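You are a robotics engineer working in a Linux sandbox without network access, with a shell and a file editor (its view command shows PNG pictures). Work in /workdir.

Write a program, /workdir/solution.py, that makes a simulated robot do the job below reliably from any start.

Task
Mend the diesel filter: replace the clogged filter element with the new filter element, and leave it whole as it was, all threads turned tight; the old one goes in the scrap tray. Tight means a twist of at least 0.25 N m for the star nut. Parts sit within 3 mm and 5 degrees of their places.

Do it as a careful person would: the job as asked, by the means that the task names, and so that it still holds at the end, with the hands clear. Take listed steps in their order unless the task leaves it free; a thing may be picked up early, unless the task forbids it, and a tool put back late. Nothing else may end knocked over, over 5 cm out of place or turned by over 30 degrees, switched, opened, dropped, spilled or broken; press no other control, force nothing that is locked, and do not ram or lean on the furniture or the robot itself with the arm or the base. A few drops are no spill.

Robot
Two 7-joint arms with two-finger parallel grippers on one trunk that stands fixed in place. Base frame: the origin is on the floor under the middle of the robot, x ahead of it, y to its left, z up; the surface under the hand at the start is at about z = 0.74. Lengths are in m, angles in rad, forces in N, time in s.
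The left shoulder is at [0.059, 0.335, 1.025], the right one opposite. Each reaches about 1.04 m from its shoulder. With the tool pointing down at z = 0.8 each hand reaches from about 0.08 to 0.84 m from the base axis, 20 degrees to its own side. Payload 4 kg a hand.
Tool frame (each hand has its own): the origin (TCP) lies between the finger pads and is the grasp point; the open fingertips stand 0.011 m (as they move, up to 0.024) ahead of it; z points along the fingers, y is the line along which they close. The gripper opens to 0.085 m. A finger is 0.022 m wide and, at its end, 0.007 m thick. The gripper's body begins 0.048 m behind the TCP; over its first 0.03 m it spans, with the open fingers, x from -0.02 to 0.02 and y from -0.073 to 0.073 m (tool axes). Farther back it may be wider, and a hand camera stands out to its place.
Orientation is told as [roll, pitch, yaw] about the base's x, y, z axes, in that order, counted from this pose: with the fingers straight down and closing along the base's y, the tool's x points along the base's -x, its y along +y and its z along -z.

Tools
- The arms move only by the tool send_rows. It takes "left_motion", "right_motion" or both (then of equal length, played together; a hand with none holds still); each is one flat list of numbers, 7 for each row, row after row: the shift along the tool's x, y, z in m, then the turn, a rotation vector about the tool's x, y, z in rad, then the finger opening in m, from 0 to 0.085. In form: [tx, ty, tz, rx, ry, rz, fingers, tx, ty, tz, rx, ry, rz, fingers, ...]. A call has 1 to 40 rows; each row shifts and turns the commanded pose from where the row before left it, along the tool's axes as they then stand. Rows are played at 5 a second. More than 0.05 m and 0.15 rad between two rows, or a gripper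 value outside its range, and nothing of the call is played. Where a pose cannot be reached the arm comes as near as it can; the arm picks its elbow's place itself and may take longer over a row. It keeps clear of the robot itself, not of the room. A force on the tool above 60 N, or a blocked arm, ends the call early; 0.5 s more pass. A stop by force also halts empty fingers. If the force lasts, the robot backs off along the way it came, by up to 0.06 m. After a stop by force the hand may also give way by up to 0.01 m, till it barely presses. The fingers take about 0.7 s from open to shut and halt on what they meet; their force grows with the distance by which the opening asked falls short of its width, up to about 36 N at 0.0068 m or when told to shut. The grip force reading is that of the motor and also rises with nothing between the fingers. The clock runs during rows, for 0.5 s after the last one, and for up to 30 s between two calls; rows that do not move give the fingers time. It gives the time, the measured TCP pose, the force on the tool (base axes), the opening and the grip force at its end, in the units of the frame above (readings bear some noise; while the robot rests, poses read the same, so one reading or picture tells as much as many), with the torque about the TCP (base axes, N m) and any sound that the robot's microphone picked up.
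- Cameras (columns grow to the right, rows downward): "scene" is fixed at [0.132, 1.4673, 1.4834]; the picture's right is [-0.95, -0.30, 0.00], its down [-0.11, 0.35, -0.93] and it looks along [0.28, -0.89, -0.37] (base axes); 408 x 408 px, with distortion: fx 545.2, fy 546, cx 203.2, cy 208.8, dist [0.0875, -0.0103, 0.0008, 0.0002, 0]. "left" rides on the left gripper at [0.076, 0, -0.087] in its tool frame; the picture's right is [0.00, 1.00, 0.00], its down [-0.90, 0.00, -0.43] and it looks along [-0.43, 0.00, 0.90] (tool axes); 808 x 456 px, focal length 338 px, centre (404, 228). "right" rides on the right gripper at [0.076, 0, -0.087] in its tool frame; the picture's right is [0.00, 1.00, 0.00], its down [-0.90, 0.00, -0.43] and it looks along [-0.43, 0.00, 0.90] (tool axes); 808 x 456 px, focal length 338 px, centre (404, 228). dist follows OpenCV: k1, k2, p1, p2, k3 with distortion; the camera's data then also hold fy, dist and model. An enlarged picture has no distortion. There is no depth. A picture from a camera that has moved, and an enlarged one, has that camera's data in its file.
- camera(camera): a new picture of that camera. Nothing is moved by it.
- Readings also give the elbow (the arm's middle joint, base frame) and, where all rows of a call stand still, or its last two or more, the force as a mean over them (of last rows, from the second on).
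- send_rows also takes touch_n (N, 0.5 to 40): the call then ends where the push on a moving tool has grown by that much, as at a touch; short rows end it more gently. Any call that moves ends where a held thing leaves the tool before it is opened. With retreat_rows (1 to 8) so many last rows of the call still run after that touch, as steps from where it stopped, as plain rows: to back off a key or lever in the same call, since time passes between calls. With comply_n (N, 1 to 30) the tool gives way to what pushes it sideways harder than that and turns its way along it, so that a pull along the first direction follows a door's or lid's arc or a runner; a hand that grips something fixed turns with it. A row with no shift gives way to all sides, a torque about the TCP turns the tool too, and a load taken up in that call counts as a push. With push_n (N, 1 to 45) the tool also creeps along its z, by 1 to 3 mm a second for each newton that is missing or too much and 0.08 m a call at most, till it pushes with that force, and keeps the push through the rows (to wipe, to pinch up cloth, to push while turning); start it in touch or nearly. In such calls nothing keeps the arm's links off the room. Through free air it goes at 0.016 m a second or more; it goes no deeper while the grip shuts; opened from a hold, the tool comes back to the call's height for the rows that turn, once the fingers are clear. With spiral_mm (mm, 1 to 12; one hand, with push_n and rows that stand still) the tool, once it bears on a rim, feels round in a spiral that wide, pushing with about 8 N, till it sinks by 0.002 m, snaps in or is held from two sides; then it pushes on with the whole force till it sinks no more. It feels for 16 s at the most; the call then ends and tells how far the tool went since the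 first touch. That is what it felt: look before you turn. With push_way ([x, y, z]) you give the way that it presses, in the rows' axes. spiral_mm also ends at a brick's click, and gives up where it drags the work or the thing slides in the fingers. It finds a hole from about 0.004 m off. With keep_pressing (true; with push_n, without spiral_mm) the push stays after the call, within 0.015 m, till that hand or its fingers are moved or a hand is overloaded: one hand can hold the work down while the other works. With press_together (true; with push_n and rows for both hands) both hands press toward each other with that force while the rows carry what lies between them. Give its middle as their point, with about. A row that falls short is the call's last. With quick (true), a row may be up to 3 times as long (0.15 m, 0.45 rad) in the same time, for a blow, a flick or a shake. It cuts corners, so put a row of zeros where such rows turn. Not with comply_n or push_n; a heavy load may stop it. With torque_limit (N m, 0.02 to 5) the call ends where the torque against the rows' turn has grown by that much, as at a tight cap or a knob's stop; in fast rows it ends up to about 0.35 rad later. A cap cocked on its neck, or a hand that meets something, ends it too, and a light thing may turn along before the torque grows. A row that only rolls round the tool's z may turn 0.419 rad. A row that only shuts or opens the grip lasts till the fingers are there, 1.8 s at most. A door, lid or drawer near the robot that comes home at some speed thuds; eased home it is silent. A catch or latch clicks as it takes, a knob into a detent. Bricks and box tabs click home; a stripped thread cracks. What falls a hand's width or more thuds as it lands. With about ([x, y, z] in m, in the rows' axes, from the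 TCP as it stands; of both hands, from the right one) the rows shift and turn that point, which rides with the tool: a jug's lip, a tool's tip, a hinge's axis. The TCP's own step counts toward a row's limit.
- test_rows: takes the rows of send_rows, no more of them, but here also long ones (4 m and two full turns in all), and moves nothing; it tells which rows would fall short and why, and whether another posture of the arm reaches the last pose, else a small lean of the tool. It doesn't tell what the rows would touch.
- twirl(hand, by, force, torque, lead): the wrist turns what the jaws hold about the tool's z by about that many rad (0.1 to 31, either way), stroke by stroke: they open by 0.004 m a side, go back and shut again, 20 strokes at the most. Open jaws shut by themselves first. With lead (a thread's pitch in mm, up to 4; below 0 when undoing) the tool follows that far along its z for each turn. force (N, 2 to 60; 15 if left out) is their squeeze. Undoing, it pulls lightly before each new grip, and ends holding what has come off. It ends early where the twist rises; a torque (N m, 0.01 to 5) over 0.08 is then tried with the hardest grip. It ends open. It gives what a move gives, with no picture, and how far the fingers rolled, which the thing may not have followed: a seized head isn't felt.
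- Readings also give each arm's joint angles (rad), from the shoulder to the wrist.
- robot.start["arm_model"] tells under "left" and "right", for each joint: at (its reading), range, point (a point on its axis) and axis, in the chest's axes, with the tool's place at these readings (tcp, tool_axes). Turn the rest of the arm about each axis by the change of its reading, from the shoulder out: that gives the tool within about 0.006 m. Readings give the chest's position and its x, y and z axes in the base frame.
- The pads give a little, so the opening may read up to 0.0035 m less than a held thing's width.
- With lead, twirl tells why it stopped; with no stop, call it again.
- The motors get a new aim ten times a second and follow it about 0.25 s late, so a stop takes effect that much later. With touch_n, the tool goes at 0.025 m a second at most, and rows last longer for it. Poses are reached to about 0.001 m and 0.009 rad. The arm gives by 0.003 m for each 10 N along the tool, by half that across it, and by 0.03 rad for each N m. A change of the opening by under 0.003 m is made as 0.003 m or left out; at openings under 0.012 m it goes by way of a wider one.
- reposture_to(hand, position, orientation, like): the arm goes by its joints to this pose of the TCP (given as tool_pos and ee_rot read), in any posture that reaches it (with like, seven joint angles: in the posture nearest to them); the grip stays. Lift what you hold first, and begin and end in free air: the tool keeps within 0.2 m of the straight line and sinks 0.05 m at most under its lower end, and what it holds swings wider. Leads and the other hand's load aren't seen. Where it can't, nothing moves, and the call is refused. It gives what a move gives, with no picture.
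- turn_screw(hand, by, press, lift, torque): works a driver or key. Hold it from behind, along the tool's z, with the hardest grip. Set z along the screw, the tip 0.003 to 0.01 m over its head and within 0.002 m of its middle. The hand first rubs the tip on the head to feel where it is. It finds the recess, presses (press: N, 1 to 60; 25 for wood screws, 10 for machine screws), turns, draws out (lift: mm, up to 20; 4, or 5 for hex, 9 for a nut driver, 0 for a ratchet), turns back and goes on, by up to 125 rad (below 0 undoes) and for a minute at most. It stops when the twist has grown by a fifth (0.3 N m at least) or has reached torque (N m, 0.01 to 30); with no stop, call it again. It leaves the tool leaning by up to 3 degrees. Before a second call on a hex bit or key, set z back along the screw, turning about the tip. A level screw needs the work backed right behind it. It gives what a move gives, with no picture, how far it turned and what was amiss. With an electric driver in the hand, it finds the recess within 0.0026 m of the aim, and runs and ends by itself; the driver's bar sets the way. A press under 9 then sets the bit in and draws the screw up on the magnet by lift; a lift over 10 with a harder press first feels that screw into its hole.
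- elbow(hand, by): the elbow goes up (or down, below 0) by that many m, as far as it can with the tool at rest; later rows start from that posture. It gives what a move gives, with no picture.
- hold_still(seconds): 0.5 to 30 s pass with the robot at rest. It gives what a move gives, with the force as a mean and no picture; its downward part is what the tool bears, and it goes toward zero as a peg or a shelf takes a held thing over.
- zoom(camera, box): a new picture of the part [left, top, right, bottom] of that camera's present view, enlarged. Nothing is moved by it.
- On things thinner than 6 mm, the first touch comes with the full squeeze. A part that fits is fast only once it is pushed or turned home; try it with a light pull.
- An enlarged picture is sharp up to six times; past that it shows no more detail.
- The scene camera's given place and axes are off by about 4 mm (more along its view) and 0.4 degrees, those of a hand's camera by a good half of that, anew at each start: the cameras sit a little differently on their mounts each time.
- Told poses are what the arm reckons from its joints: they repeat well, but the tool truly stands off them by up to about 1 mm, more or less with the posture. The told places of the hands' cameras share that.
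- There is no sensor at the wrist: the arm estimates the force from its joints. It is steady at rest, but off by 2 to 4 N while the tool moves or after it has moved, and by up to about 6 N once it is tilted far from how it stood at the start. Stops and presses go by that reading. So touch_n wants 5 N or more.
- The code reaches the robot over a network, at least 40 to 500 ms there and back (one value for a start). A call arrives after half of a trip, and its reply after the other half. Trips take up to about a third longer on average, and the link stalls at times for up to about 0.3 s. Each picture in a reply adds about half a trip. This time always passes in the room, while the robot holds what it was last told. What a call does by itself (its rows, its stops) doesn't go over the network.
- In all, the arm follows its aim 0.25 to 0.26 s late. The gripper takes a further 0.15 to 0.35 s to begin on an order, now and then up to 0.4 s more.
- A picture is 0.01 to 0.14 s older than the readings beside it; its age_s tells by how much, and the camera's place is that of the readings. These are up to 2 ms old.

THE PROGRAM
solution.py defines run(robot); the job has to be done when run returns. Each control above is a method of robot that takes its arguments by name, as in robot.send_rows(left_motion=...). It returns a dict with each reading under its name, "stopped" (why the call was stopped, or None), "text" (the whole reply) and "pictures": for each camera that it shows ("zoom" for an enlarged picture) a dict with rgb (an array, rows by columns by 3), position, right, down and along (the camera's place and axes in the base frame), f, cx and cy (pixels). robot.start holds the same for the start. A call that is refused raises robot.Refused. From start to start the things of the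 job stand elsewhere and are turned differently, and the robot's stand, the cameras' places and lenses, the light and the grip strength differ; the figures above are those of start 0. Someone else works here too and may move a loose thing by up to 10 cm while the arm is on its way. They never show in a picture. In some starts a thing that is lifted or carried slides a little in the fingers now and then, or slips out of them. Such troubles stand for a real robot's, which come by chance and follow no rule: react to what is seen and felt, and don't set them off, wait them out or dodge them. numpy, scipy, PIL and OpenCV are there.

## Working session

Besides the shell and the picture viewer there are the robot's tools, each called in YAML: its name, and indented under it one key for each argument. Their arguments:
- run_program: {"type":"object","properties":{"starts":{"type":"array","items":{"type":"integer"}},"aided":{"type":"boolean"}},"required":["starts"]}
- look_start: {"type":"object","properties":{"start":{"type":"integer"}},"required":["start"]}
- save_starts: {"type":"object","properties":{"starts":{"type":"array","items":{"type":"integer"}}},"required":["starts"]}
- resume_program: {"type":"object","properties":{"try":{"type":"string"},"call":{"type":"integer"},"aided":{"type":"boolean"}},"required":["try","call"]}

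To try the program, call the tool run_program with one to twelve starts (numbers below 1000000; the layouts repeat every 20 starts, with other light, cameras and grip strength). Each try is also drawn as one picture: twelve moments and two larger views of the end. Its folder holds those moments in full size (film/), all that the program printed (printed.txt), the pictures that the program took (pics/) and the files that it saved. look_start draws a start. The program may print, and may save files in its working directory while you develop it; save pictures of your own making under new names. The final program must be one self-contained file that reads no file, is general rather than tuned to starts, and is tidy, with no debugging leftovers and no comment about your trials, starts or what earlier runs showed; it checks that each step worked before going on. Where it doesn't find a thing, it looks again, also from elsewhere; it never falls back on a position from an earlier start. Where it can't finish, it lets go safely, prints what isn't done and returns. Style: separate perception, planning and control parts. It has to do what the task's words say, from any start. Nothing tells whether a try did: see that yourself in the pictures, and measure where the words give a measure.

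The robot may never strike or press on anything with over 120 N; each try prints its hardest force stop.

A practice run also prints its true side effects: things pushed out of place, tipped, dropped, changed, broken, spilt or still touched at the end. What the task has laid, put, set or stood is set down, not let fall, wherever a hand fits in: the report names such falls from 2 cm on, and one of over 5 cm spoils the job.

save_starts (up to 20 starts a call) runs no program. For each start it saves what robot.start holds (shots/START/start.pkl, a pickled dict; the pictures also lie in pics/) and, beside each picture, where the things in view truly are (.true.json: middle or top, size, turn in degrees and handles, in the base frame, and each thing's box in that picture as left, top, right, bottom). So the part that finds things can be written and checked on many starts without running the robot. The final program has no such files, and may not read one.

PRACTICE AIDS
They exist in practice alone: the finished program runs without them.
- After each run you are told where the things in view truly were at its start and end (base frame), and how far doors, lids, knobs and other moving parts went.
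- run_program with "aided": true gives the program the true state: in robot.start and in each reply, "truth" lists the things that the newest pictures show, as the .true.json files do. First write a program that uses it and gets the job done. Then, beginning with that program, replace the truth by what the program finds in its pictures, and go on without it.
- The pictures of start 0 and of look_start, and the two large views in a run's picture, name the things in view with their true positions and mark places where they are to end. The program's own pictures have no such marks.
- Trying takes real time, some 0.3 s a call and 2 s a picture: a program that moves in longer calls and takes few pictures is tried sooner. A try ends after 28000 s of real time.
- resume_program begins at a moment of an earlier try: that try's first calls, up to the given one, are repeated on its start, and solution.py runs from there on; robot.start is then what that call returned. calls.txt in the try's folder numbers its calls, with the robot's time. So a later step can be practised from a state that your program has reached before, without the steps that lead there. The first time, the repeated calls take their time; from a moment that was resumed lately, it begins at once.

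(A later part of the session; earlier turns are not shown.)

```bash
cd /workdir; cat src/d_planning* src/e_control*
```

```text
# ======================================================================================
# Planning
# ======================================================================================

SHOULDERS = {"left": np.array([0.059, 0.335, 1.025]), "right": np.array([0.059, -0.335, 1.025])}
WRIST_BEHIND_TCP = 0.31
WRIST_REACH = (0.31, 0.715)     # least and greatest distance of the wrist from the shoulder
WRIST_TURN = 2.8                # how far the last joint may be wound from its middle
GRASP_TURN = 2.48               # the same for a grasp, which may yet be turned to fit the nut's lobes
TRAY_TILT, TRAY_TURN = 0.55, -2.64      # the tray lies beyond the reach of an upright hand
TILT_RANGE = (-1.2, 0.75)       # of a hand near the bench: with its camera up, and down
PUTTING_TURNS = (1.2, -1.2, 0.7, -0.7, 1.7, -1.7, 0.0, 2.3, -2.3)
PAD_POINTS = sorted((np.array([x, 0, z]) * MM for x in (0, 4, -4, 8, -8) for z in (0, 4, 8, 12, 15)), key=np.linalg.norm)
TIPPING_HEIGHT = 1.0
STUD_CLEARANCE = 10 * MM
FULL_OPENING = 85 * MM


class Scene:
    """What is known of the bench: the filter, the parts mounted on it, and the loose things."""

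    def __init__(self, filter_pose):
        self.filter = filter_pose
        self.mounted = [OLD_ELEMENT, PLATE, DOME, NUT]
        self.board = None
        self.places = {part: self.seat(part) for part in self.mounted}
        self.obstacles = []     # posts where the hand met something unseen

    @property
    def stud_tip(self):
        return self.filter.p + BOWL.height * UP

    def seat(self, part):
        return Pose(self.filter.p + part.seat * UP)

    def move_filter(self, pose):
        self.filter = pose.at_height(self.filter.p[2])
        for part in self.mounted:
            self.places[part] = Pose(at_height(pose.p, self.places[part].p[2]), self.places[part].R)

    def remove(self, part):
        self.places.pop(part, None)
        if part in self.mounted:
            self.mounted.remove(part)

    def record(self, part, pose):
        self.remove(part)
        self.places[part] = pose
        if flat_distance(pose.p, self.filter.p) < 12 * MM:
            self.mounted.append(part)

    def is_seated(self, part):
        return part in self.mounted and abs(self.places[part].p[2] - self.seat(part).p[2]) < 2.2 * MM

    def loose(self, but=None):
        return [(part, pose) for part, pose in self.places.items() if part not in self.mounted and part is not but]

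    def screens(self, but=None):
        """The bodies that can hide the part `but` from a camera."""
        bodies = [Body(part.shape, pose) for part, pose in self.loose(but)]
        if but is not BOWL:
            bodies.append(Body(assembly([part for part in self.mounted if part is not but]).shape, self.filter))
        return bodies

    def posts(self, but, but_at=None):
        """Rows of (x, y, radius, top) for upright cylinders that enclose all things but one.
        The filter is left out where that one is on it."""
        posts = [part.post(pose) for part, pose in self.loose(but)]
        if but_at is None or flat_distance(but_at, self.filter.p) > 12 * MM:
            x, y, z = self.filter.p
            posts += [(x, y, DOME.radius, z + NUT.seat + NUT.height)]
            posts += [(*self.filter.to_world(point)[:2], radius, z + top) for point, radius, top in BOWL_POSTS]
        return np.array(posts + self.obstacles).reshape(-1, 4)

    def has_room(self, part, pose):
        """Whether the part could be at this pose, or would reach into something else."""
        posts, middle = self.posts(but=part), part.middle(pose)
        gaps = np.linalg.norm(posts[:, :2] - middle[:2], axis=1) - posts[:, 2]
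        return part is TRAY or bool(np.all((gaps > 0) | (posts[:, 3] < middle[2] + 8 * MM)))

    def floor(self, points):
        """The height of the bench, the board or the filter's base plate under each point."""
        return (BENCH_HEIGHT + BOARD.height * (depth_inside(BOARD, self.board, points) > 0)
                + BASE_PLATE * (depth_inside(BOWL, self.filter, points) > 0))

    def is_scrapped(self):
        middle = OLD_ELEMENT.middle(self.places[OLD_ELEMENT])
        return depth_inside(TRAY, self.places[TRAY], middle) > 15 * MM and middle[2] < BOARD_TOP + 55 * MM


def depth_inside(part, pose, points):
    """How far each point lies inside the outline of a rectangular part; below 0 outside it."""
    return np.min(part.shape.loops[:, :2].max(0) - abs(pose.to_local(points)[..., :2]), -1)


def heading(point, side="left"):
    return float(np.arctan2(*(point - SHOULDERS[side])[1::-1]))


def within_reach(tool, side="left"):
    """The tool's pose, drawn level towards or away from the shoulder as far as reach demands."""
    wrist = tool.p - WRIST_BEHIND_TCP * tool.R[:, 2] - SHOULDERS[side]
    level = at_height(wrist, 0)
    limits = np.sqrt(np.maximum(np.square(WRIST_REACH) - wrist[2] ** 2, 0.25 ** 2))
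    return tool.shifted(unit(level) * np.clip(np.linalg.norm(level), *limits) - level)


def easy_yaw(point):
    """The yaw that leaves the last joint in the middle of its range."""
    return heading(point) + TURN / 2


def viewpoints(point):
    """Poses from which the hand camera overlooks this place and its surroundings."""
    for turn, height in ((0.0, 1.08), (-1.5, 1.03), (1.5, 1.03)):
        yield within_reach(Pose.of_tool(at_height(point, height), easy_yaw(point) + turn))


def sweep_points():
    """Places whose surroundings together cover the bench in front of the robot."""
    return [np.array([x, y, BENCH_HEIGHT]) for x, y in ((0.5, 0.1), (0.45, 0.4), (0.7, 0.2), (0.5, -0.2))]


def calibration_poses(scene):
    for turn, sideways, height in ((2.1, 0.02, 0.975), (0.0, -0.02, 0.995), (-2.1, 0.02, 0.975)):
        tool = Pose.of_tool(at_height(scene.filter.p, height), easy_yaw(scene.filter.p) + turn)
        yield within_reach(tool.shifted(sideways * tool.R[:, 1]))


def aside_pose(scene, right_turn):
    """Where the right hand waits, with its wrist a little farther from its stop."""
    point = np.array([0.28, np.clip(scene.filter.p[1] - 0.42, -0.55, -0.25), 1.15])
    return Pose.of_tool(point, heading(point, "right") - TURN / 2 + np.clip(right_turn, -2.4, 2.4))


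def open_width(part):
    return min(part.grip_width + 22 * MM, FULL_OPENING)


def tool_over(part, point, turn):
    """The tool at this point as it is held for the part, with the wrist turned so."""
    return Pose.of_tool(point, easy_yaw(point) + turn, TRAY_TILT if part is OLD_ELEMENT else 0.0)


def off_centre(part, pose, yaw):
    """How far along its y a tool at this yaw has the part's axis from the TCP."""
    return -NUT_OFF_CENTRE * np.cos(5 * (yaw + TURN / 4 - pose.yaw)) if part is NUT else 0.0


def grasp_pose(part, pose, turn):
    """The tool's pose for holding the part, with the wrist turned about so."""
    tool = tool_over(part, pose.to_world(part.grip_height * UP), turn)
    if part is NUT:
        tool = Pose.of_tool(tool.p, nearest_angle(pose.yaw - TURN / 4, tool.yaw, TURN / 10))
    return tool.shifted(-off_centre(part, pose, tool.yaw) * tool.R[:, 1])


def pose_in_hand(part, pose, tool):
    """Where the part comes to lie in the tool's frame when the pads close on it."""
    local = tool.inverse() @ pose
    axes = rotation(np.cross(local.R[:, 2], unit(local.R[:, 2] * [1, 0, 1]))) @ local.R
    return Pose([local.p[0], off_centre(part, pose, tool.yaw), local.p[2]], axes)


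def hand_balls(tool, opening):
    """Centres and radii of balls that fill the fingers, the hand, its camera and the wrist."""
    pad, tip = opening / 2 / MM, finger_reach(opening) / MM
    finger = [(9, pad + 3, tip - 2, 2.5), (-9, pad + 3, tip - 2, 2.5), (0, pad + 5, tip - 13, 13),
              (0, pad + 13, -20, 18), (0, 50, -60, 26)]
    balls = MM * np.array([(x, side * y, z, radius) for side in (1, -1) for x, y, z, radius in finger]
                          + [(80, 0, -95, 35)] + [(0, 0, -z, 50) for z in (100, 170, 240, 310)])
    return tool.to_world(balls[:, :3]), balls[:, 3]


def floor_clearance(scene, tool, opening):
    centres, radii = hand_balls(tool, opening)
    return float(np.min(centres[:, 2] - radii - scene.floor(centres)))


def hand_clearance(scene, tool, opening, posts):
    """The least gap between the hand and the posts; below 0 also under the floor or out of reach."""
    centres, radii = hand_balls(tool, opening)
    beside = np.linalg.norm(centres[:, None, :2] - posts[:, :2], axis=-1) - posts[:, 2]
    above = centres[:, 2:] - posts[:, 3]
    gap = np.min(np.hypot(np.maximum(beside, 0), np.maximum(above, 0)) - radii[:, None], initial=1.0)
    margin = min(floor_clearance(scene, tool, opening), 12 * MM - flat_distance(within_reach(tool).p, tool.p))
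    return gap if margin > 0 else min(gap, margin)


def choose_turn(scene, part, pose, wanted):
    """The wrist's turn at which the hand holds the part at this pose with room about it, and that room."""
    limit = max(GRASP_TURN, abs(wanted))
    turns = np.clip(wanted + np.linspace(-5, 5, 51), -limit, limit)
    posts = scene.posts(but=part, but_at=pose.p)
    gaps = np.array([hand_clearance(scene, grasp_pose(part, pose, turn), open_width(part), posts) for turn in turns])
    best = np.argmax(np.minimum(gaps, 20 * MM) - 2 * MM * abs(turns - wanted))
    return turns[best], gaps[best]


def tipping_headings(part, pose):
    """The headings along which the fingers can take the part to tip it about their closing axis."""
    if np.sin(pose.lean) > 0.45:
        return np.arctan2(pose.R[1, 2], pose.R[0, 2]) + np.array([0, TURN / 2])
    return np.arctan2(pose.R[1, 0], pose.R[0, 0]) + np.arange(10) * TURN / 10


def pinch_point(part, pose, closing_axis):
    """The point midway between the two places at which the pads meet a fallen part."""
    waist = star(0)[:, :3] if part is NUT else np.zeros((1, 3))
    points = pose.to_world(waist + part.fallen.grip_height * UP)
    return (points[np.argmax(points @ closing_axis)] + points[np.argmin(points @ closing_axis)]) / 2


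def putting_pose(part, in_hand, spot, turn, tilt):
    """The tool's pose, so turned and tilted, that has the held part's lowest point on the spot."""
    axes = Pose.of_tool(spot, easy_yaw(spot) + turn, tilt).R
    return part.resting(axes @ in_hand.R, spot) @ in_hand.inverse()


def tipping_grasps(scene, part, spot):
    """Yields (cost, grasp, end tilt): ways to take a loose part and tip it upright on the spot,
    or as nearly so as the wrist allows. Low parts are taken with the pads' lowest corners."""
    pose, model, posts = scene.places[part], part.fallen, scene.posts(but=part)
    for yaw, tilt in product(tipping_headings(part, pose), np.linspace(*TILT_RANGE, 14)):
        axes = Pose.of_tool(spot, yaw, tilt).R
        lean = np.arctan2(pose.R[:2, 2] @ [np.cos(yaw), np.sin(yaw)], pose.R[2, 2])
        if abs(lean) > 2.6:
            lean = nearest_angle(lean, -np.pi * np.sign(tilt))
        end_tilt = np.clip(tilt + lean, *TILT_RANGE)
        pinch = pinch_point(part, pose, axes[:, 1])
        for on_pad in PAD_POINTS:
            grasp = Pose(pinch - axes @ on_pad, axes)
            put = putting_pose(part, grasp.inverse() @ pose, spot, 0.0, end_tilt)
            centres, radii = hand_balls(put, model.grip_width)
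            if min(floor_clearance(scene, grasp, model.grip_width), np.min(centres[:, 2] - radii) - spot[2]) > 1.5 * MM:
                gap = hand_clearance(scene, grasp, open_width(model), posts)
                if gap > 0:
                    effort = 0.1 * tilt ** 2 + 0.05 * end_tilt ** 2 + 10 * (np.linalg.norm(on_pad) - min(gap, 15 * MM))
                    yield abs(tilt + lean - end_tilt) + effort, grasp, end_tilt
                break


def tipping_plans(scene, part, spot):
    """Yields (grasp, poses for setting the part down) for each way to tip it, the best first."""
    pose, posts = scene.places[part], scene.posts(but=part)
    for _, grasp, end_tilt in sorted(tipping_grasps(scene, part, spot), key=lambda entry: entry[0]):
        puts = [putting_pose(part, grasp.inverse() @ pose, spot, turn, end_tilt) for turn in PUTTING_TURNS]
        yield grasp, [put for put in puts if hand_clearance(scene, put, open_width(part.fallen), posts) > 10 * MM]


def route(start, target, safe_height):
    """The corners of a way up, across at the safe height or above, and down to the target."""
    low_ends = [pose for pose in (start, target) if pose.p[2] < safe_height - MM and is_far(start, target)]
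    return [within_reach(pose.at_height(safe_height)) for pose in low_ends] + [target]


def is_far(start, target):
    return flat_distance(start.p, target.p) > 15 * MM or np.linalg.norm(rotation_vector(start.R.T @ target.R)) > 0.5


def carrying_pose(part, in_hand, foot, turn):
    """The tool's pose that has the held part stand upright with its foot at this point."""
    axes = tool_over(part, foot, turn).R
    axis = axes @ in_hand.R[:, 2]
    axes = rotation(unit(np.cross(axis, UP)) * np.arccos(np.clip(axis[2], -1, 1))) @ axes
    return Pose(foot - axes @ in_hand.p, axes)


def stud_view(scene, part, turn, holding):
    """The tool's pose for a look at the stud, from where the part will be brought to it."""
    tool = tool_over(part, scene.stud_tip + (STUD_CLEARANCE + part.grip_height) * UP, turn)
    return within_reach(tool.shifted(-45 * MM * holding * tool.R[:, 0]))


def parking_spot(scene, part, overview):
    """A level place of bare wood near the filter, clear of all things; None if none is in sight."""
    x, y = np.meshgrid(*[np.arange(-0.4, 0.41, 0.01)] * 2)
    spots = at_height(scene.filter.p, BENCH_HEIGHT) + np.column_stack([x.ravel(), y.ravel(), 0 * x.ravel()])
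    inside = depth_inside(BOARD, scene.board, spots)
    spots[inside > 0, 2] += BOARD.height
    reach = np.linalg.norm((spots - SHOULDERS["left"])[:, :2], axis=1)
    tray = scene.places[TRAY].p
    way_to_tray = tray + 0.13 * unit(SHOULDERS["left"] - tray)
    posts = np.vstack([scene.posts(but=part), [*way_to_tray[:2], 0.05, 0]])
    gap = np.min(np.linalg.norm(spots[:, None, :2] - posts[:, :2], axis=-1) - posts[:, 2], 1) - part.radius
    usable = ((gap > 30 * MM) & (abs(inside) > part.radius + 20 * MM) & (reach > 0.33)
              & (reach < max(flat_distance(scene.filter.p, SHOULDERS["left"]), 0.55)))
    usable[usable] = overview.share("wood", spots[usable, None] + patch((15, 0), (30, 0), (45, 0)))[1] > 0.9
    merit = np.minimum(gap, 65 * MM) - 0.5 * np.linalg.norm((spots - scene.filter.p)[:, :2], axis=1)
    return spots[usable][merit[usable].argmax()] if usable.any() else None


def scrap_spot(scene):
    tray = at_height(scene.places[TRAY].p, BOARD_TOP + TRAY_FLOOR)
    return tray + 12 * MM * unit(at_height(SHOULDERS["left"] - tray, 0))


# ======================================================================================
# Control
# ======================================================================================

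class Setback(Exception):
    """A step didn't work, and may be tried again."""


class Unfinished(Exception):
    """The job can't go on."""


class Arm:
    """Moves one arm by rows, and keeps track of the pose that it was last told (`aim`)."""

    MOST_ROWS = 40
    ROW_DECIMALS = 4    # the robot rounds each row to this many
    ROW_TURN = 0.14
    ROW_ROLL = 0.41     # allowed for a plain roll, in which the TCP sways by no more than ROW_SWAY
    ROW_SWAY = 1.2 * MM

    def __init__(self, robot, side):
        self.robot, self.side = robot, side
        self.reading = robot.start
        self.aim = self.pose
        self.opening = min(self.width, FULL_OPENING)

    def _read(self, name):
        return self.reading[f"{self.side}_{name}"]

    @property
    def pose(self):
        return Pose(self._read("tool_pos"), Rotation.from_euler("xyz", self._read("ee_rot")).as_matrix() @ TOOL_DOWN)

    @property
    def width(self):
        return self._read("width")

    @property
    def twist(self):
        """The torque about the vertical that resists a clockwise turn."""
        return self._read("moment")[2]

    @property
    def yaw(self):
        """The aim's yaw, with whole turns counted as the last joint is wound."""
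        return nearest_angle(self.aim.yaw, self._yaw_at(self.aim.p, self._read("joint angles")[-1]))

    @property
    def turn(self):
        """How far the wrist is turned from the middle of its range."""
        return self.yaw - self._yaw_at(self.aim.p, 0.0)

    def _yaw_at(self, point, last_joint):
        return heading(point, self.side) + (TURN / 2 - last_joint) * (1 if self.side == "left" else -1)

    def _rows(self, poses, pivot=Pose(0 * UP)):
        """The rows that lead from the aim through these poses, and the aim that they leave."""
        aim, motion = self.aim, []
        for pose in poses:
            step = (aim @ pivot).inverse() @ pose @ pivot
            row = np.round([*step.p, *rotation_vector(step.R)], self.ROW_DECIMALS)
            aim = aim @ pivot @ Pose(row[:3], rotation(row[3:])) @ pivot.inverse()
            motion += [*row.tolist(), float(self.opening)]
        return {f"{self.side}_motion": motion}, aim

    def _play(self, poses, **options):
        """Plays a row for each pose. Tells whether the touch or twist asked for stopped them."""
        for first in range(0, len(poses), self.MOST_ROWS):
            rows, aim = self._rows(poses[first:first + self.MOST_ROWS], Pose(options.get("about", 0 * UP)))
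            self.reading = self.robot.send_rows(**rows, **options)
            stopped = self.reading["stopped"] or ""
            fell_short = "out of reach" in self.reading["text"]
            self.aim = self.pose if stopped or fell_short or "push_n" in options else aim
            if "left the tool" in stopped:
                raise Setback("a part slipped out of the fingers")
            if fell_short or "its limit" in stopped or (stopped and not options):
                raise Setback("the arm was blocked" if stopped else "a pose was out of reach")
            if stopped:
                return True
        return False

    def _line(self, start, start_yaw, target, step):
        """Poses along the straight line to the target, turning the way that the wrist can."""
        turn = nearest_angle(target.yaw, start_yaw if self._keeps_yaw(start, target) else self._yaw_at(target.p, 0.0))
        turn -= start_yaw
        start_lean = rotation(-start_yaw * UP) @ start.R
        lean = rotation_vector(start_lean.T @ rotation(-target.yaw * UP) @ target.R)
        shift = target.p - start.p
        count = int(np.ceil(max(np.linalg.norm(shift) / step, (abs(turn) + np.linalg.norm(lean)) / self.ROW_TURN, 1)))
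        return [Pose(start.p + share * shift,
                     rotation((start_yaw + share * turn) * UP) @ start_lean @ rotation(share * lean))
                for share in np.arange(1, count + 1) / count], start_yaw + turn

    @staticmethod
    def _keeps_yaw(start, target):
        return abs(nearest_angle(target.yaw - start.yaw, 0)) < 0.1

    def _path(self, corners, step):
        poses, start, yaw = [], self.aim, self.yaw
        for corner in corners:
            line, yaw = self._line(start, yaw, corner, step)
            if is_far(start, corner):
                line[:-1] = [within_reach(pose, self.side) for pose in line[:-1]]
            poses += line + [corner] * bool(corner is corners[-1] or corner.p[2] > start.p[2] + 5 * MM)
            start = corner
        return poses

    def can_move(self, *corners):
        """Whether the arm could go through these poses. Nothing is moved."""
        poses = self._path(corners, 0.03)
        rows, _ = self._rows([chunk[-1] for chunk in np.array_split(poses, min(len(poses), self.MOST_ROWS))])
        try:
            return "every row is in reach" in self.robot.test_rows(**rows)["text"]
        except self.robot.Refused:
            return False

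    def move(self, *corners, step=0.025):
        """Goes through these poses along straight lines, and comes to rest at the last one."""
        self._play(self._path(corners, step))
        if np.linalg.norm(self.pose.p - self.aim.p) > 4 * MM:
            self.aim = self.pose

    def feel(self, target, force, step=4 * MM):
        """Goes slowly towards the target till it meets this force. Tells whether it did."""
        return self._play(self._line(self.aim, self.yaw, target, step)[0], touch_n=force)

    def rise_to(self, height):
        if self.aim.p[2] < height - MM:
            self.move(self.aim.at_height(height))

    def travel(self, target, safe_height, step=0.03):
        self.move(*route(self.aim, target, safe_height), step=step)

    def set_fingers(self, opening):
        if abs(opening - self.opening) > MM:
            self.opening = opening
            self._play([self.aim])

    def roll(self, angle, pivot, advance=0.0, press=0.0, step=ROW_ROLL, **options):
        """Turns about the tool's z through the pivot (clockwise from above), advancing along it.
        For the time of the turn, the tool aims deeper by `press`."""
        pivot = np.round(pivot, self.ROW_DECIMALS)
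        step = min(step, max(self.ROW_SWAY / max(np.linalg.norm(pivot), MM), self.ROW_TURN))
        count = max(int(np.ceil(abs(angle) / step)), 1)
        stages = [(share, press) for share in np.arange(0 if press else 1, count + 1) / count] + [(1, 0)] * bool(press)
        return self._play([self.aim @ Pose.upright(pivot + (share * advance + depth) * UP, share * angle) @ Pose(-pivot)
                           for share, depth in stages], about=pivot.tolist(), **options)

    def feel_for_hole(self):
        self._play([self.aim] * 2, push_n=7, spiral_mm=3)

    def wait(self, seconds):
        self.reading = self.robot.hold_still(seconds=seconds)
```

```bash
cd /workdir; cat src/f_job*
```

```text
# ======================================================================================
# The job
# ======================================================================================

ATTEMPTS = 6
HOVER = 60 * MM
CARRY_STEP = 0.042      # per row
TOUCH = 6.0             # N
NUT_PRESS = 2 * MM      # bearing down on the nut keeps the filter from turning with it
WANTED_TWIST = 0.45     # N m; tight is 0.25, and the reading is coarse
LEAST_TWIST = 0.33
CLOCKWISE, ANTICLOCKWISE = 1, -1


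class Mender:
    """Takes the filter apart, changes its element and puts it together, checking each step."""

    def __init__(self, robot):
        self.arm, self.spare_arm = Arm(robot, "left"), Arm(robot, "right")
        self.eye = Eye(robot, self.arm)
        self.scene = None
        self.held, self.in_hand = None, None
        self.lost = {}

    def steps(self):
        return [("find the filter, the new element and the tray", self.survey),
                ("take off the star nut", lambda: self.take_off(NUT)),
                ("take off the dome", lambda: self.take_off(DOME)),
                ("take off the pressure plate with its spring", lambda: self.take_off(PLATE)),
                ("put the clogged element in the scrap tray", self.scrap),
                ("fit the new element", lambda: self.put_on(NEW_ELEMENT)),
                ("fit the pressure plate", lambda: self.put_on(PLATE)),
                ("see that the spring sits on the pressure plate", self.fit_spring),
                ("fit the dome", lambda: self.put_on(DOME)),
                ("screw the star nut tight", self.fasten),
                ("check that the clogged element is still in the tray", self.scrap)]

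    def attempt(self, step):
        """Does a step, and begins it anew after a setback."""
        reason = None
        if self.scene:
            self.scene.obstacles.clear()
        for _ in range(ATTEMPTS):
            try:
                if reason is not None:
                    print(f"Trying again: {reason}.")
                    self.regroup()
                return step()
            except Setback as setback:
                reason = setback
        raise Unfinished(reason)

    def regroup(self):
        """Gets the hand clear after a setback. A loose part that is still held stays in it."""
        if self.carries():
            return self.arm.rise_to(self.safe_height)
        if self.held is not None:
            self.lost[self.held] = self.foot
        self.held = None
        self.arm.set_fingers(FULL_OPENING)
        self.arm.wait(1.0)
        self.arm.rise_to(self.safe_height)
        for part, near in list(self.lost.items()):
            self.search(part, near)
            del self.lost[part]
            for other, pose in self.scene.loose(but=part):
                if flat_distance(pose.p, self.scene.places[part].p) < 0.15:
                    self.sight(other)

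    def withdraw(self):
        """Sets down what is held, if that can be done, and takes the hand up and away."""
        try:
            if self.carries():
                self.attempt(self.park)
        finally:
            if self.carries():
                self.arm.feel(self.arm.aim.shifted(-0.25 * UP), TOUCH)
            self.held = None
            self.arm.set_fingers(FULL_OPENING)
            self.arm.rise_to(0.98)
            self.arm.move(within_reach(self.arm.aim.at_height(1.1)))

    # ---- Looking ---------------------------------------------------------------------

    def look(self, part, close_on=None):
        """A Finder for a new picture in which to seek the part, enlarged round a pose if given."""
        screens = self.scene.screens(but=part) if self.scene else []
        if self.held not in (None, part):
            screens.append(Body(self.held.shape, self.arm.pose @ self.in_hand))
        return self.eye.look(screens, close_on and Body(part.shape, close_on))

    def glance(self, part, radius=12 * MM):
        """Seeks the part close to its known pose and records it. Gives its pose, or None."""
        known = self.scene.places[part]
        pose = self.look(part, known).locate(part, known, radius, TURN)
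        if pose is not None:
            self.scene.record(part, pose)
        return pose

    def detect(self, finder, part, near, radius):
        """The part's pose anywhere in the picture that it can be: on the stud, or loose on the bench."""
        found = finder.locate_loose(part, near, radius, self.scene.floor)
        found = [pose for pose in found if self.scene.has_room(part, pose)]
        if part.seat and flat_distance(near, self.scene.filter.p) < radius:
            for lift in np.arange(0, BOWL.height - part.seat, 7.5 * MM):
                pose = finder.locate(part, self.scene.seat(part).shifted(lift * UP), 4 * MM, TURN)
                if pose is not None and flat_distance(pose.p, self.scene.filter.p) < 4 * MM:
                    found.append(pose)
        return finder.best(part, found)

    def scan(self, part, near, radius):
        """Seeks the part round this place, makes sure by an enlarged picture and records it."""
        pose = self.detect(self.look(part), part, near, radius)
        pose = pose and self.detect(self.look(part, pose), part, part.middle(pose), 25 * MM)
        if pose is not None:
            self.scene.record(part, pose)
        return pose

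    def tour(self, near):
        """Takes the camera to one viewpoint after another: round this place, then over the bench."""
        for point in ([] if near is None else [near]) + sweep_points():
            for tool in viewpoints(point):
                if self.held is not None:
                    tool = within_reach(Pose(tool.p, rotation((tool.yaw - self.arm.aim.yaw) * UP) @ self.arm.aim.R))
                self.arm.travel(tool, self.safe_height)
                yield point

    def search(self, part, near):
        """Looks for a part from elsewhere, and records it."""
        if not any(self.scan(part, point, 0.25) for point in self.tour(near)):
            raise Unfinished(f"the {part.name} was not found")

    def sight(self, part):
        """Updates a part's pose: from where the hand is if it can, else from elsewhere."""
        if self.glance(part) is not None:
            return
        if part in self.scene.mounted:
            self.sight_filter()
        if self.scan(part, self.scene.places[part].p, 0.14) is None:
            self.search(part, self.scene.places[part].p)

    def sight_filter(self):
        """Updates the filter's pose. Tells whether it still stood about where it was."""
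        whole, known = assembly(self.scene.mounted), self.scene.filter
        pose = self.look(BOWL, known).locate(whole, known, 12 * MM, 0.3)
        pose = pose or self.look(BOWL).locate(whole, known, 0.14, TURN)
        self.scene.move_filter(pose or self.search_filter(whole, known.p))
        return pose is not None and flat_distance(pose.p, known.p) < 12 * MM

    def filter_in_place(self):
        """Whether the base plate's colour shows where it was, as far as that is in sight."""
        seen, blue = self.look(BOWL).share("blue", self.scene.filter.to_world(BOWL.patch))
        return blue >= 0.6 * seen - 0.05

    def search_filter(self, whole, near):
        for point in self.tour(near):
            pose = self.look(BOWL).locate(whole, Pose(at_height(point, BOARD_TOP)), 0.3, TURN)
            if pose is not None:
                return pose
        raise Unfinished("the filter was not found")

    def sight_held(self):
        """Measures how the held part lies in the fingers."""
        tool = self.arm.pose
        guess = tool @ self.in_hand
        finder = self.eye.look(close_on=Body(self.held.shape, guess))
        pose = finder.locate_held(self.held, guess, tool.R[:, 1])
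        if pose is not None:
            self.in_hand = tool.inverse() @ pose
        elif not self.grips(self.held):
            raise Setback(f"the {self.held.name} is no longer in the fingers")

    def survey(self):
        first = Finder(self.eye.first, self.eye.palette)
        if self.scene is None:
            whole = assembly([OLD_ELEMENT, PLATE, DOME, NUT])
            pose = first.locate(whole, Pose(at_height(sweep_points()[0], BOARD_TOP)), 0.45, TURN)
            self.scene = Scene((pose or self.search_filter(whole, None)).at_height(BOARD_TOP))
            self.spare_arm.move(aside_pose(self.scene, self.spare_arm.turn))
        scene = self.scene
        self.calibrate()
        self.find_board(first)
        for part in (NEW_ELEMENT, TRAY):
            first.screens = scene.screens(but=part)
            pose = self.detect(first, part, scene.filter.p, 0.42)
            if pose is None:
                self.search(part, scene.filter.p)
            else:
                scene.record(part, pose)

    def calibrate(self):
        scene, sightings = self.scene, []
        for tool in calibration_poses(scene):
            self.arm.travel(tool, self.safe_height)
            finder = self.look(BOWL, scene.filter)
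            pose = finder.locate(assembly(scene.mounted), scene.filter, 25 * MM, 0.1)
            if pose is None:
                self.sight_filter()
                raise Setback("the filter wasn't where it was seen")
            sightings.append((finder, pose))
        scene.move_filter(self.eye.calibrate(sightings, scene.mounted, BOARD_TOP))

    def find_board(self, first):
        guess = self.scene.filter.at_height(BENCH_HEIGHT)
        for finder in chain([first], self.overviews()):
            self.scene.board = finder.locate(BOARD, guess, 0.18, 0.08)
            if self.scene.board is not None:
                return self.eye.palette.adapt(finder.view, self.scene.board)
        raise Unfinished("the board under the filter was not found")

    def overviews(self):
        """New pictures of the filter's surroundings, for as long as more are asked for."""
        return (self.look(BOARD) for _ in self.tour(self.scene.filter.p))

    # ---- Picking up and setting down -------------------------------------------------

    @property
    def safe_height(self):
        """The height of the TCP at which the hand and its load pass over the filter."""
        if self.held is None:
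            return 0.97
        return self.scene.stud_tip[2] + STUD_CLEARANCE - (self.arm.aim.R @ self.in_hand.p)[2]

    @property
    def foot(self):
        return self.arm.pose.to_world(self.in_hand.p)

    def grips(self, part):
        return self.arm.opening == 0 and abs(self.arm.width - part.grip_width) < 4 * MM

    def carries(self):
        return self.held is not None and self.grips(self.held) and self.held not in self.scene.mounted

    def hover_over(self, part, wanted_turn):
        """Brings the open hand above the part, following it if it was moved. Gives the wrist's turn."""
        for _ in range(ATTEMPTS):
            expected = self.scene.places[part]
            turn, _ = choose_turn(self.scene, part, expected, wanted_turn)
            self.arm.travel(within_reach(grasp_pose(part, expected, turn).at_height(0.975)), self.safe_height)
            self.arm.set_fingers(open_width(part))
            self.sight(part)
            if np.linalg.norm(self.scene.places[part].p - expected.p) < 12 * MM and self.arm.aim.p[2] < 0.98:
                return turn
        raise Setback(f"the hand didn't get above the {part.name}")

    def approach(self, part, wanted_turn):
        """Hovers over the part, after making it stand where it can be taken. Gives the wrist's turn."""
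        for _ in range(ATTEMPTS):
            turn = self.hover_over(part, wanted_turn)
            pose = self.scene.places[part]
            turn, gap = choose_turn(self.scene, part, pose, turn)
            if part in self.scene.mounted or (gap > 0 and pose.lean < 0.1):
                return turn
            self.stand_up(part)
        raise Unfinished(f"the {part.name} doesn't stand where the hand can take it")

    def lower_to(self, target, allowance, force=TOUCH, step=4 * MM):
        """Lowers the tool gently to this pose. Tells whether it got to within the allowance."""
        for _ in range(4):
            before = self.arm.pose.p[2]
            touched = self.arm.feel(target, force, step)
            reached = self.arm.pose.p[2]
            if not touched or reached < target.p[2] + allowance:
                return True
            if before - reached < 1.5 * MM:
                break
        return False

    def lower_round(self, part, tool):
        """Lowers the open fingers to this pose, and notes where they were if they meet something."""
        if not self.lower_to(tool, 3 * MM):
            tips = self.arm.pose.to_world([(0, side * (self.arm.width / 2 + 3 * MM), 10 * MM) for side in (1, -1)])
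            self.scene.obstacles += [(x, y, MM, z) for x, y, z in tips]
            raise Setback(f"the fingers met something on the way to the {part.name}")

    def grasp(self, part, wanted_turn):
        """Lowers the open fingers round the part, centres them by a last look and shuts them."""
        turn = self.approach(part, wanted_turn)
        tool = grasp_pose(part, self.scene.places[part], turn)
        self.arm.travel(tool.at_height(np.clip(tool.p[2] + 30 * MM, 0.86, self.arm.aim.p[2])), self.safe_height, 0.025)
        self.lower_round(part, tool)
        pose = self.glance(part, 8 * MM)
        if pose is None:
            raise Setback(f"the {part.name} isn't between the fingers")
        self.arm.move(grasp_pose(part, pose, self.arm.turn))
        self.shut_on(part)
        self.held, self.in_hand = part, pose_in_hand(part, pose, self.arm.pose)

    def shut_on(self, part):
        self.arm.set_fingers(0.0)
        if not self.grips(part):
            raise Setback(f"the fingers didn't get hold of the {part.name}")

    def pick(self, part, wanted_turn):
        """Takes the part from wherever it is, and lifts it clear."""
        if self.held is part:
            return
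        if part is NUT and part in self.scene.mounted:
            self.unscrew()
        else:
            self.grasp(part, wanted_turn)
        on_stud = part in self.scene.mounted
        self.scene.remove(part)
        if on_stud:
            self.draw_off_stud()
        else:
            self.arm.move(self.arm.aim.shifted(20 * MM * UP), step=0.01)
        if not self.grips(part):
            raise Setback(f"the {part.name} didn't come up with the hand")

    def draw_off_stud(self):
        clear = self.arm.aim.at_height(self.safe_height)
        for _ in range(3):
            if not self.arm.feel(clear, 2 * TOUCH, step=5 * MM):
                return
        self.scene.record(self.held, self.arm.pose @ self.in_hand)
        raise Setback(f"the {self.held.name} stuck on the stud")

    def release(self):
        self.arm.set_fingers(open_width(self.held))
        self.held = None

    def carry(self, foot, turn):
        """Brings the held part, upright, to where its foot is at this point."""
        self.arm.travel(carrying_pose(self.held, self.in_hand, foot, turn), self.safe_height, CARRY_STEP)

    def set_down(self, spot, turn):
        """From just above the spot, stands the held part on it. Tells whether the way was free."""
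        part = self.held
        self.sight_held()
        self.carry(at_height(spot, self.foot[2]), turn)
        if not self.lower_to(carrying_pose(part, self.in_hand, spot - 15 * MM * UP, turn), 21 * MM):
            return False
        self.scene.record(part, Pose.upright(self.foot, (self.arm.pose @ self.in_hand).yaw))
        self.release()
        self.arm.move(self.arm.aim.shifted(-HOVER * self.arm.aim.R[:, 2]), step=0.02)
        return True

    def free_spot(self, part):
        for overview in self.overviews():
            spot = parking_spot(self.scene, part, overview)
            if spot is not None:
                return spot
        raise Unfinished(f"no free place was seen for the {part.name}")

    def park(self, spot=None):
        """Stands the held part on this spot, or on one that it looks for."""
        part = self.held
        if part is None:
            return
        spot = self.free_spot(part) if spot is None else spot
        turn, _ = choose_turn(self.scene, part, Pose(spot), self.arm.turn)
        self.carry(spot + 25 * MM * UP, turn)
        if not self.set_down(spot, turn):
            self.scene.obstacles.append((*spot[:2], 30 * MM, self.foot[2]))
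            raise Setback(f"something was in the way of the {part.name}")
        self.sight(part)

    def take_off(self, part):
        if part in self.scene.mounted or self.held is part:
            spot = self.free_spot(part)
            self.pick(part, choose_turn(self.scene, part, Pose(spot), 0.0)[0])
            self.park(spot)

    def scrap(self):
        """Stands the clogged element in the tray, unless it is seen there."""
        scene = self.scene
        if self.held is None:
            self.arm.travel(next(viewpoints(scene.places[TRAY].p)), self.safe_height)
            self.sight(TRAY)
            if OLD_ELEMENT not in scene.mounted and self.is_scrapped():
                return
        self.pick(OLD_ELEMENT, TRAY_TURN)
        for _ in range(3):
            self.carry(scrap_spot(scene) + 45 * MM * UP, TRAY_TURN)
            self.sight(TRAY)
            if flat_distance(scrap_spot(scene), self.foot) < 15 * MM:
                break
        else:
            raise Setback("the clogged element didn't get above the tray")
        if not self.set_down(scrap_spot(scene), TRAY_TURN):
            raise Setback("something was in the way over the tray")
        if not self.is_scrapped():
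            raise Setback("the clogged element isn't in the tray")

    def is_scrapped(self):
        self.sight(OLD_ELEMENT)
        return self.scene.is_scrapped()

    # ---- Parts that have fallen ------------------------------------------------------

    def stand_up(self, part):
        """Moves a loose part to a free spot and tips it towards upright, then sees how it rests."""
        spot = self.free_spot(part)
        self.hover_over(part, 0.0)
        grasp, put = self.choose_tipping(part, spot)
        self.arm.set_fingers(open_width(part.fallen))
        self.arm.travel(grasp.shifted(HOVER * UP), TIPPING_HEIGHT)
        self.lower_round(part, grasp)
        self.lost[part] = spot
        self.scene.remove(part)
        self.shut_on(part.fallen)
        try:
            self.arm.move(grasp.shifted(20 * MM * UP), step=0.01)
            self.arm.travel(put.shifted(25 * MM * UP), TIPPING_HEIGHT)
        finally:
            if self.grips(part.fallen):
                self.lower_to(self.arm.aim.at_height(put.p[2] - 10 * MM), 15 * MM, step=3 * MM)
        self.regroup()

    def choose_tipping(self, part, spot):
        """The best grasp and setting-down pose for tipping the part that the arm can reach."""
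        for grasp, puts in islice(tipping_plans(self.scene, part, spot), 40):
            way_in = route(self.arm.aim, grasp, TIPPING_HEIGHT)
            if puts and self.arm.can_move(*way_in):
                for put in puts:
                    if self.arm.can_move(*way_in, *route(grasp, put, TIPPING_HEIGHT)):
                        return grasp, put
        raise Unfinished(f"the {part.name} lies where the hand can't take it")

    # ---- Putting parts on the stud ---------------------------------------------------

    def sight_stud(self, part, turn):
        """Measures where the stud is, with the hand turned as it will be for this part."""
        for _ in range(ATTEMPTS):
            self.arm.travel(stud_view(self.scene, part, turn, self.held is not None), self.safe_height)
            if self.sight_filter():
                return
        raise Setback("the filter wasn't found at rest")

    def start_on_stud(self, part, wanted_turn):
        """Fetches the part and lowers it until the stud's tip has entered its hole."""
        turn = wanted_turn
        if self.held is not part:
            turn, _ = choose_turn(self.scene, part, self.scene.places[part], wanted_turn)
        for trial in range(4):
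            self.sight_stud(part, turn)
            self.pick(part, turn)
            if self.enter_stud(part, turn, groping=trial > 0) and (trial or self.filter_in_place()):
                return
            self.arm.rise_to(self.safe_height)
        raise Setback(f"the {part.name} didn't go on the stud")

    def enter_stud(self, part, turn, groping):
        tip = self.scene.stud_tip
        self.carry(tip + STUD_CLEARANCE * UP, turn)
        self.sight_held()
        self.carry(tip + 5 * MM * UP, turn)
        entered = tip - (part.mouth + (1.7 * MM if part is NUT else 6 * MM)) * UP
        target = carrying_pose(part, self.in_hand, entered - 6 * MM * UP, turn)
        if self.lower_to(target, 6 * MM, TOUCH - 1, step=4 * MM if part.mouth else 2 * MM):
            return True
        if groping:
            self.arm.feel_for_hole()
        return self.foot[2] < entered[2]

    def put_on(self, part):
        scene = self.scene
        if not scene.is_seated(part):
            self.start_on_stud(part, 0.0)
            self.lower_to_seat(part)
            scene.record(part, scene.seat(part))
            self.release()
            self.arm.move(self.arm.aim.at_height(0.97), step=0.02)
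            self.sight(part)
        if not scene.is_seated(part):
            raise Setback(f"the {part.name} isn't down on its seat")

    def lower_to_seat(self, part):
        """Takes the part down the stud. One that lands on a rim is eased, to centre itself when let go."""
        seated = self.arm.pose.p[2] - self.foot[2] + self.scene.seat(part).p[2]
        palm_over_stud = self.scene.stud_tip[2] - 45 * MM
        if not self.lower_to(self.arm.aim.at_height(max(seated - 5 * MM, palm_over_stud)), 18 * MM, step=3 * MM):
            raise Setback(f"the {part.name} stuck on the stud")
        if self.arm.pose.p[2] > max(seated, palm_over_stud) + 4 * MM:
            self.arm.move(self.arm.aim.shifted(2 * MM * UP))

    def fit_spring(self):
        """The spring travels on its plate. If it has come off, it is found and put back."""
        if self.held is None and SPRING not in self.scene.places:
            self.hover_over(PLATE, self.arm.turn)
            plate = self.scene.places[PLATE]
            seen, brass = self.look(PLATE, plate).share("brass", plate.to_world(SPRING_COIL))
            if brass < 0.8 * seen:
                return
            self.search(SPRING, plate.p)
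        self.put_on(SPRING)
        self.scene.remove(SPRING)

    # ---- The star nut ----------------------------------------------------------------

    @property
    def nut_height(self):
        """How far above its seat the nut was last seen."""
        return self.scene.places[NUT].p[2] - self.scene.seat(NUT).p[2]

    @property
    def nut_axis(self):
        return self.in_hand.p * [1, 1, 0]

    def grip_nut(self, way):
        """Grips the nut on the stud, with the wrist wound back for a stroke that way."""
        if self.held is NUT and abs(self.in_hand.p[0]) > 2.5 * MM:
            self.release()
        if self.held is not NUT:
            return self.grasp(NUT, way * GRASP_TURN)
        self.arm.set_fingers(open_width(NUT))
        self.arm.roll(-way * NUT.period * ((WRIST_TURN - way * self.arm.turn) // NUT.period), self.nut_axis)
        pose = self.glance(NUT, 8 * MM)
        if pose is None or flat_distance(pose.p, self.foot) > 5 * MM:
            raise Setback("the star nut isn't between the fingers")
        if abs(self.arm.aim.p[2] - pose.p[2] - NUT.grip_height) > 2 * MM:
            self.arm.move(self.arm.aim.at_height(pose.p[2] + NUT.grip_height))
        self.shut_on(NUT)
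        self.in_hand.p[2] = self.arm.pose.p[2] - pose.p[2]

    def stroke_left(self, way):
        return min(way * self.arm.turn + WRIST_TURN - 0.15, 4 * NUT.period)

    def turn_nut(self, angle, press=NUT_PRESS, **options):
        """Turns the held nut along its thread, clockwise above 0. Tells whether its twist rose."""
        return self.arm.roll(angle, self.nut_axis, NUT_PITCH * angle / TURN, press, **options)

    def thread_holds(self):
        """Pulls lightly at the held nut. Tells whether it stayed on the stud."""
        at_rest = self.arm.aim
        holds = self.arm.feel(at_rest.shifted(7 * MM * UP), TOUCH - 1, step=1.5 * MM)
        if holds:
            self.arm.move(at_rest)
        return holds

    def unscrew(self):
        """Turns the nut until it comes off with a light pull, and ends holding it."""
        for _ in range(14):
            self.grip_nut(ANTICLOCKWISE)
            self.turn_nut(-self.stroke_left(ANTICLOCKWISE))
            if self.nut_height > NUT_TRAVEL - 2 * MM and not self.thread_holds():
                return
        raise Unfinished("the star nut didn't come off")

    def fasten(self):
        scene = self.scene
        if NUT not in scene.mounted:
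            self.start_on_stud(NUT, GRASP_TURN)
            scene.record(NUT, self.arm.pose @ self.in_hand)
            self.turn_nut(self.stroke_left(CLOCKWISE))
            if not self.thread_holds():
                scene.remove(NUT)
                raise Setback("the star nut didn't catch its thread")
        if not any(self.screw_stroke() for _ in range(16)):
            raise Unfinished("the star nut didn't get tight")
        self.release()
        self.arm.move(self.arm.aim.shifted(45 * MM * UP), step=0.015)
        self.sight(NUT)
        if not scene.is_seated(NUT):
            raise Unfinished("the star nut is tight before it is down on the dome")

    def screw_stroke(self):
        """One clockwise stroke of the wrist, slow near the seat. Tells whether it left the nut tight."""
        self.grip_nut(CLOCKWISE)
        pace = dict(step=0.135, torque_limit=0.35) if self.nut_height < 2.2 * MM else dict(torque_limit=0.5)
        while self.stroke_left(CLOCKWISE) > 0.1 and self.turn_nut(self.stroke_left(CLOCKWISE), **pace):
            if self.tighten():
                return True
        return False

    def tighten(self):
        """Turns on in small steps while the twist rises. Tells whether the nut is tight."""
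        self.arm.move(self.arm.aim.at_height(self.arm.aim.p[2] - NUT_PRESS))
        twists = [0.0]
        while len(twists) < 9 and not (len(twists) > 4 and max(twists[-3:]) < 0.2):
            self.turn_nut(0.04, press=0.0)
            twists.append(self.arm.twist)
            if min(twists[-2:]) > WANTED_TWIST:
                return True
        self.arm.move(self.arm.aim.shifted(NUT_PRESS * UP))
        return np.mean(twists[-3:]) > LEAST_TWIST


def run(robot):
    mender = Mender(robot)
    steps = mender.steps()
    try:
        while steps:
            mender.attempt(steps[0][1])
            steps.pop(0)
        print("The filter is mended.")
    except (Unfinished, Setback, robot.Refused) as problem:
        print(f"Stopped: {problem}. Not done: {'; '.join(name for name, _ in steps)}.")
    try:
        mender.withdraw()
    except (Unfinished, Setback, robot.Refused) as problem:
        print(f"The hand may not be clear: {problem}.")
```

```bash
cd /workdir; cat dev/trace.py; cat dev/h1.py; cat dev/consts18.py; cat dev/t6.py; cat dev/mockall.sh; cat dev/lg.sh
```

```text
# ---- development tracing ----
import sys as _sys, time as _time, pickle as _pickle, traceback as _tb
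_LOG = None; _TR = {}; _N = [0, 0]; _T0 = _time.time(); _SAVE = True; _M = [None]
_NAMES = {'filter dome': 'dome', 'star nut': 'star nut', 'diesel filter bowl': 'filter bowl', 'pressure plate': 'pressure plate',
          'clogged filter element': 'clogged element', 'new filter element': 'new element', 'filter job board': 'board', 'filter scrap': 'scrap tray', 'filter spring': 'spring'}
def _log(*a): print(*a, file=_LOG, flush=True)
def _f(v, k=1, n=4): return ' '.join(f'{x * k:.{n}f}' for x in v)
def _stack():
    out = []; f = _sys._getframe(2)
    while f:
        n = f.f_code.co_name
        if not n.startswith(('_', '<')) and n not in ('run', 'attempt', 'call') and f.f_globals is globals(): out.append(n)
        f = f.f_back
    return '/'.join(out[::-1])
def _truth(d):
    for t in d.get('truth') or []:
        if t['name'] in _NAMES or 'spring' in t['name']:
            c = t.get('centre', t.get('top')); z = t.get('foot_top_z', [c[2]])[0]
            v = (c[0], c[1], z if t.get('tilt', 0) < 9 else c[2], t['yaw'], t.get('tilt', 0)); n = _NAMES.get(t['name'], t['name'])
            if _TR.get(n) != v: _log('      T', n, *v)
            _TR[n] = v
class _Proxy:
    def __init__(s, r): s.r = r; s.start = r.start; s.Refused = r.Refused; s.last = r.start
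    def __getattr__(s, name):
        def call(**kw):
            d = getattr(s.r, name)(**kw); _N[0] += 1
            side = 'right' if 'right_motion' in kw else 'left'
            if name in ('camera', 'zoom'):
                _N[1] += 1; _log(f'{_N[0]} {name} #{_N[1]} {_stack()}'); _truth(d)
                if _SAVE:
                    p = dict(list(d['pictures'].values())[0]); p['png'] = cv2.imencode('.png', p.pop('rgb'))[1].tobytes(); L = s.last
                    tag = _stack().replace('/look', '').split('/')[-1]
                    p.update(tag=tag, truth=d.get('truth'), tcp=np.array(L['left_tool_pos']), width=L['left_width'], cam=kw['camera'],
                             R=Rotation.from_euler('xyz', L['left_ee_rot']).as_matrix() @ TOOL_DOWN, stack=_stack(),
                             mount=_M[0].eye.mount if _M[0] else None)
                    _pickle.dump(p, open(f'shot{_N[1]:03d}_{tag}.pkl', 'wb'))
                return d
            if name == 'test_rows': _log(f'{_N[0]} test_rows', d['text'][:160].replace(chr(10), ' ')); return d
            s.last = d; m = kw.get(side + '_motion'); o = {k: v for k, v in kw.items() if 'motion' not in k and k != 'about'}
            ex = [l.split('; the commanded')[0] for l in d['text'].split('\n') if l and not l.startswith(('time', 'left_', 'right_', 'chest', 'left joints', 'right joints'))]
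            _log(f"{_N[0]} t{d['time']:.0f}/{_time.time() - _T0:.0f} {_stack()} {len(m) // 7 if m else name} {o or ''} p {_f(d[side + '_tool_pos'])} r {_f(d[side + '_ee_rot'], n=3)}"
                 f" F {_f(d[side + '_ft_force'], n=1)} Mz {d[side + '_moment'][2]} w {d[side + '_width']} j7 {d[side + '_joint angles'][-1]}", *ex)
            return d
        return call
def _spy(cls, name):
    plain = getattr(cls, name)
    def _spied(s, part, guess, *a, **k):
        t = _time.process_time(); r = plain(s, part, guess, *a, **k); t = _time.process_time() - t
        v = _TR.get(part.name); e = ''
        if r is not None and v: e = 'err ' + _f((r.p if v[4] < 9 else part.middle(r)) - v[:3], 1e3, 1)
        if r is not None or t > 3 or _sys._getframe(1).f_code.co_name not in ('detect', '<listcomp>', 'locate_loose'):
            _log(f'      {name} {part.name} {t:.1f}s', f'NONE near {_f(guess.p)}' if r is None else f'{_f(r.p)} yaw {np.degrees(r.yaw):.1f} lean {np.degrees(r.lean):.1f} moved {_f(r.p - guess.p, 1e3, 1)} m {s.merit(part, r):.0f}', e)
        return r
    setattr(cls, name, _spied)
_spy(Finder, 'locate'); _spy(Finder, 'locate_held')
_share0 = Finder.share
def _share1(s, colour, points):
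    r = _share0(s, colour, points)
    if np.ndim(r[0]) == 0: _log('      share', colour, f'{r[0]:.2f} {r[1]:.2f}')
    return r
Finder.share = _share1
_init = Mender.__init__
def _new_init(s, robot): _init(s, robot); _M[0] = s
Mender.__init__ = _new_init
_run = run; _print = print
def print(*a, **k):
    _print(*a, **k)
    if 'file' not in k: _log('>>>', *a)
def run(robot):
    global _LOG
    _LOG = open('log.txt', 'w'); _N[:] = 0, 0; _TR.clear(); _truth(robot.start)
    try: _run(_Proxy(robot))
    except Exception: print(_tb.format_exc())
    if _M[0]: _log('mount', _f(_M[0].eye.mount, 1e3, 1))

# ---- harness: resume in a drop experiment of start 18 and stand all parts up ----
def _run(robot):
    d = dict(robot.hold_still(seconds=.5)); d['pictures'] = robot.camera(camera='left')['pictures']; robot.start = d
    m = Mender(robot); m.eye.mount = np.array(MOUNT) * 1e-3; m.eye.palette.wood = np.array(WOOD)
    sc = m.scene = Scene(Pose([.585, .07, .752])); sc.board = Pose([.655, .07, .74]); sc.places[TRAY] = Pose([.585, -.195, .752])
    for P in (PLATE, DOME, NUT): sc.remove(P)
    m.arm.set_fingers(.085); m.arm.rise_to(1.0); m.sight_filter()
    for P, near in PARTS:
        try: m.search(P, np.array([*near, .75]))
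        except Unfinished as e: print('X', e)
    for P, near in PARTS:
        try:
            if P in sc.places: m.attempt(lambda: m.approach(P, 0.0)); print('standing', P.name, sc.places[P].p.round(3))
        except Unfinished as e: print('X', e)
MOUNT = [3.7, 0.4, -3.7, 2.0, -3.3, 9.2]
WOOD = [0.20999999344348907, -0.3709999918937683]
from lib import *
import time
use(globals(),'a','b','c','d')
rng=np.random.default_rng(0)
for P in (NEW_ELEMENT,DOME,PLATE,SPRING,NUT):
  for l,s in P.rests[:1 if P is SPRING else 9]:
    res=[]; t0=time.time(); N=30
    while len(res)<N:
        sc=Scene(Pose([.585,.07,.752])); sc.board=Pose([.655,.07,.74]); sc.remove(P)
        c=np.array([.5,.12,0])+np.r_[rng.normal(0,.1,2),0]; c[2]=sc.floor(c)
        if c[0]<.28 or depth_inside(BOWL,sc.filter,c)>-P.radius or abs(depth_inside(BOARD,sc.board,c))<P.radius*.7: continue
        sc.places[P]=P.resting(rotation(rng.uniform(0,7)*UP)@Rotation.from_euler('zy',(s,l),degrees=True).as_matrix(),c)
        spot=np.array([.427,.229,.74]); r=None
        for g,puts in tipping_plans(sc,P,spot):
            if puts:
                ih=g.inverse()@sc.places[P]; q=puts[0]@ih; tl=lambda T:np.arctan2(-T.R[2,0],-T.R[2,2])
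                r=(np.degrees(q.lean),tl(g),tl(puts[0]),*(g.to_local(pinch_point(P,sc.places[P],g.R[:,1]))[::2]*1e3),len(puts)); break
        res.append(r)
    ok=np.array([r for r in res if r]); print(P.name,l,s,f'{len(ok)}/{N} {(time.time()-t0)/N:.2f}s lean left',np.round(np.percentile(ok[:,0],[50,80,100])),'typical',np.round(ok[0],2),np.round(ok[1],2))
#!/bin/bash
# mockall.sh [opts]: all 20 layouts; prints only what is not plain success
cd /workdir; (python3 dev/mock.py "$@" 0 1 2 3 4 5 6 7 8 9 > /tmp/a.txt 2>&1 & python3 dev/mock.py "$@" 10 11 12 13 14 15 16 17 18 19 > /tmp/b.txt 2>&1; wait)
cat /tmp/a.txt /tmp/b.txt | tr '\n' ' ' | sed -E 's/(D=[0-9.]+\.\.[0-9.]+)/\1/g; s/ ([0-9]{1,2} (The|Trying|Stopped|Traceback))/\n\1/g' | sed 's/The filter is mended. *//; s/Trying again: /T:/g' | cut -c1-330; echo
#!/bin/bash
# lg.sh RUN from to : compact log between call numbers
awk -v a=$2 -v b=$3 '/^[0-9]+ /{n=$1} n>=a && n<=b' /workdir/runs/$1/log.txt | sed -E 's#/look/look##; s#^([0-9]+ t[0-9]+)/[0-9]+#\1#; s#[a-z_/]*/([a-z_]+/[a-z_]+/[a-z_]+)#\1#; s#0\.([0-9]{3,4})#.\1#g; s#stopped in row ([0-9]+) \(left hand\): #STOP\1 #; s#the force on the tool changed by as much as was asked#touch#; s#\(the readings are from after the stop\)##; s# r (-?\.00[0-9] ){2}# r #; s#^ +#  #' | cut -c1-${4:-190}
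```

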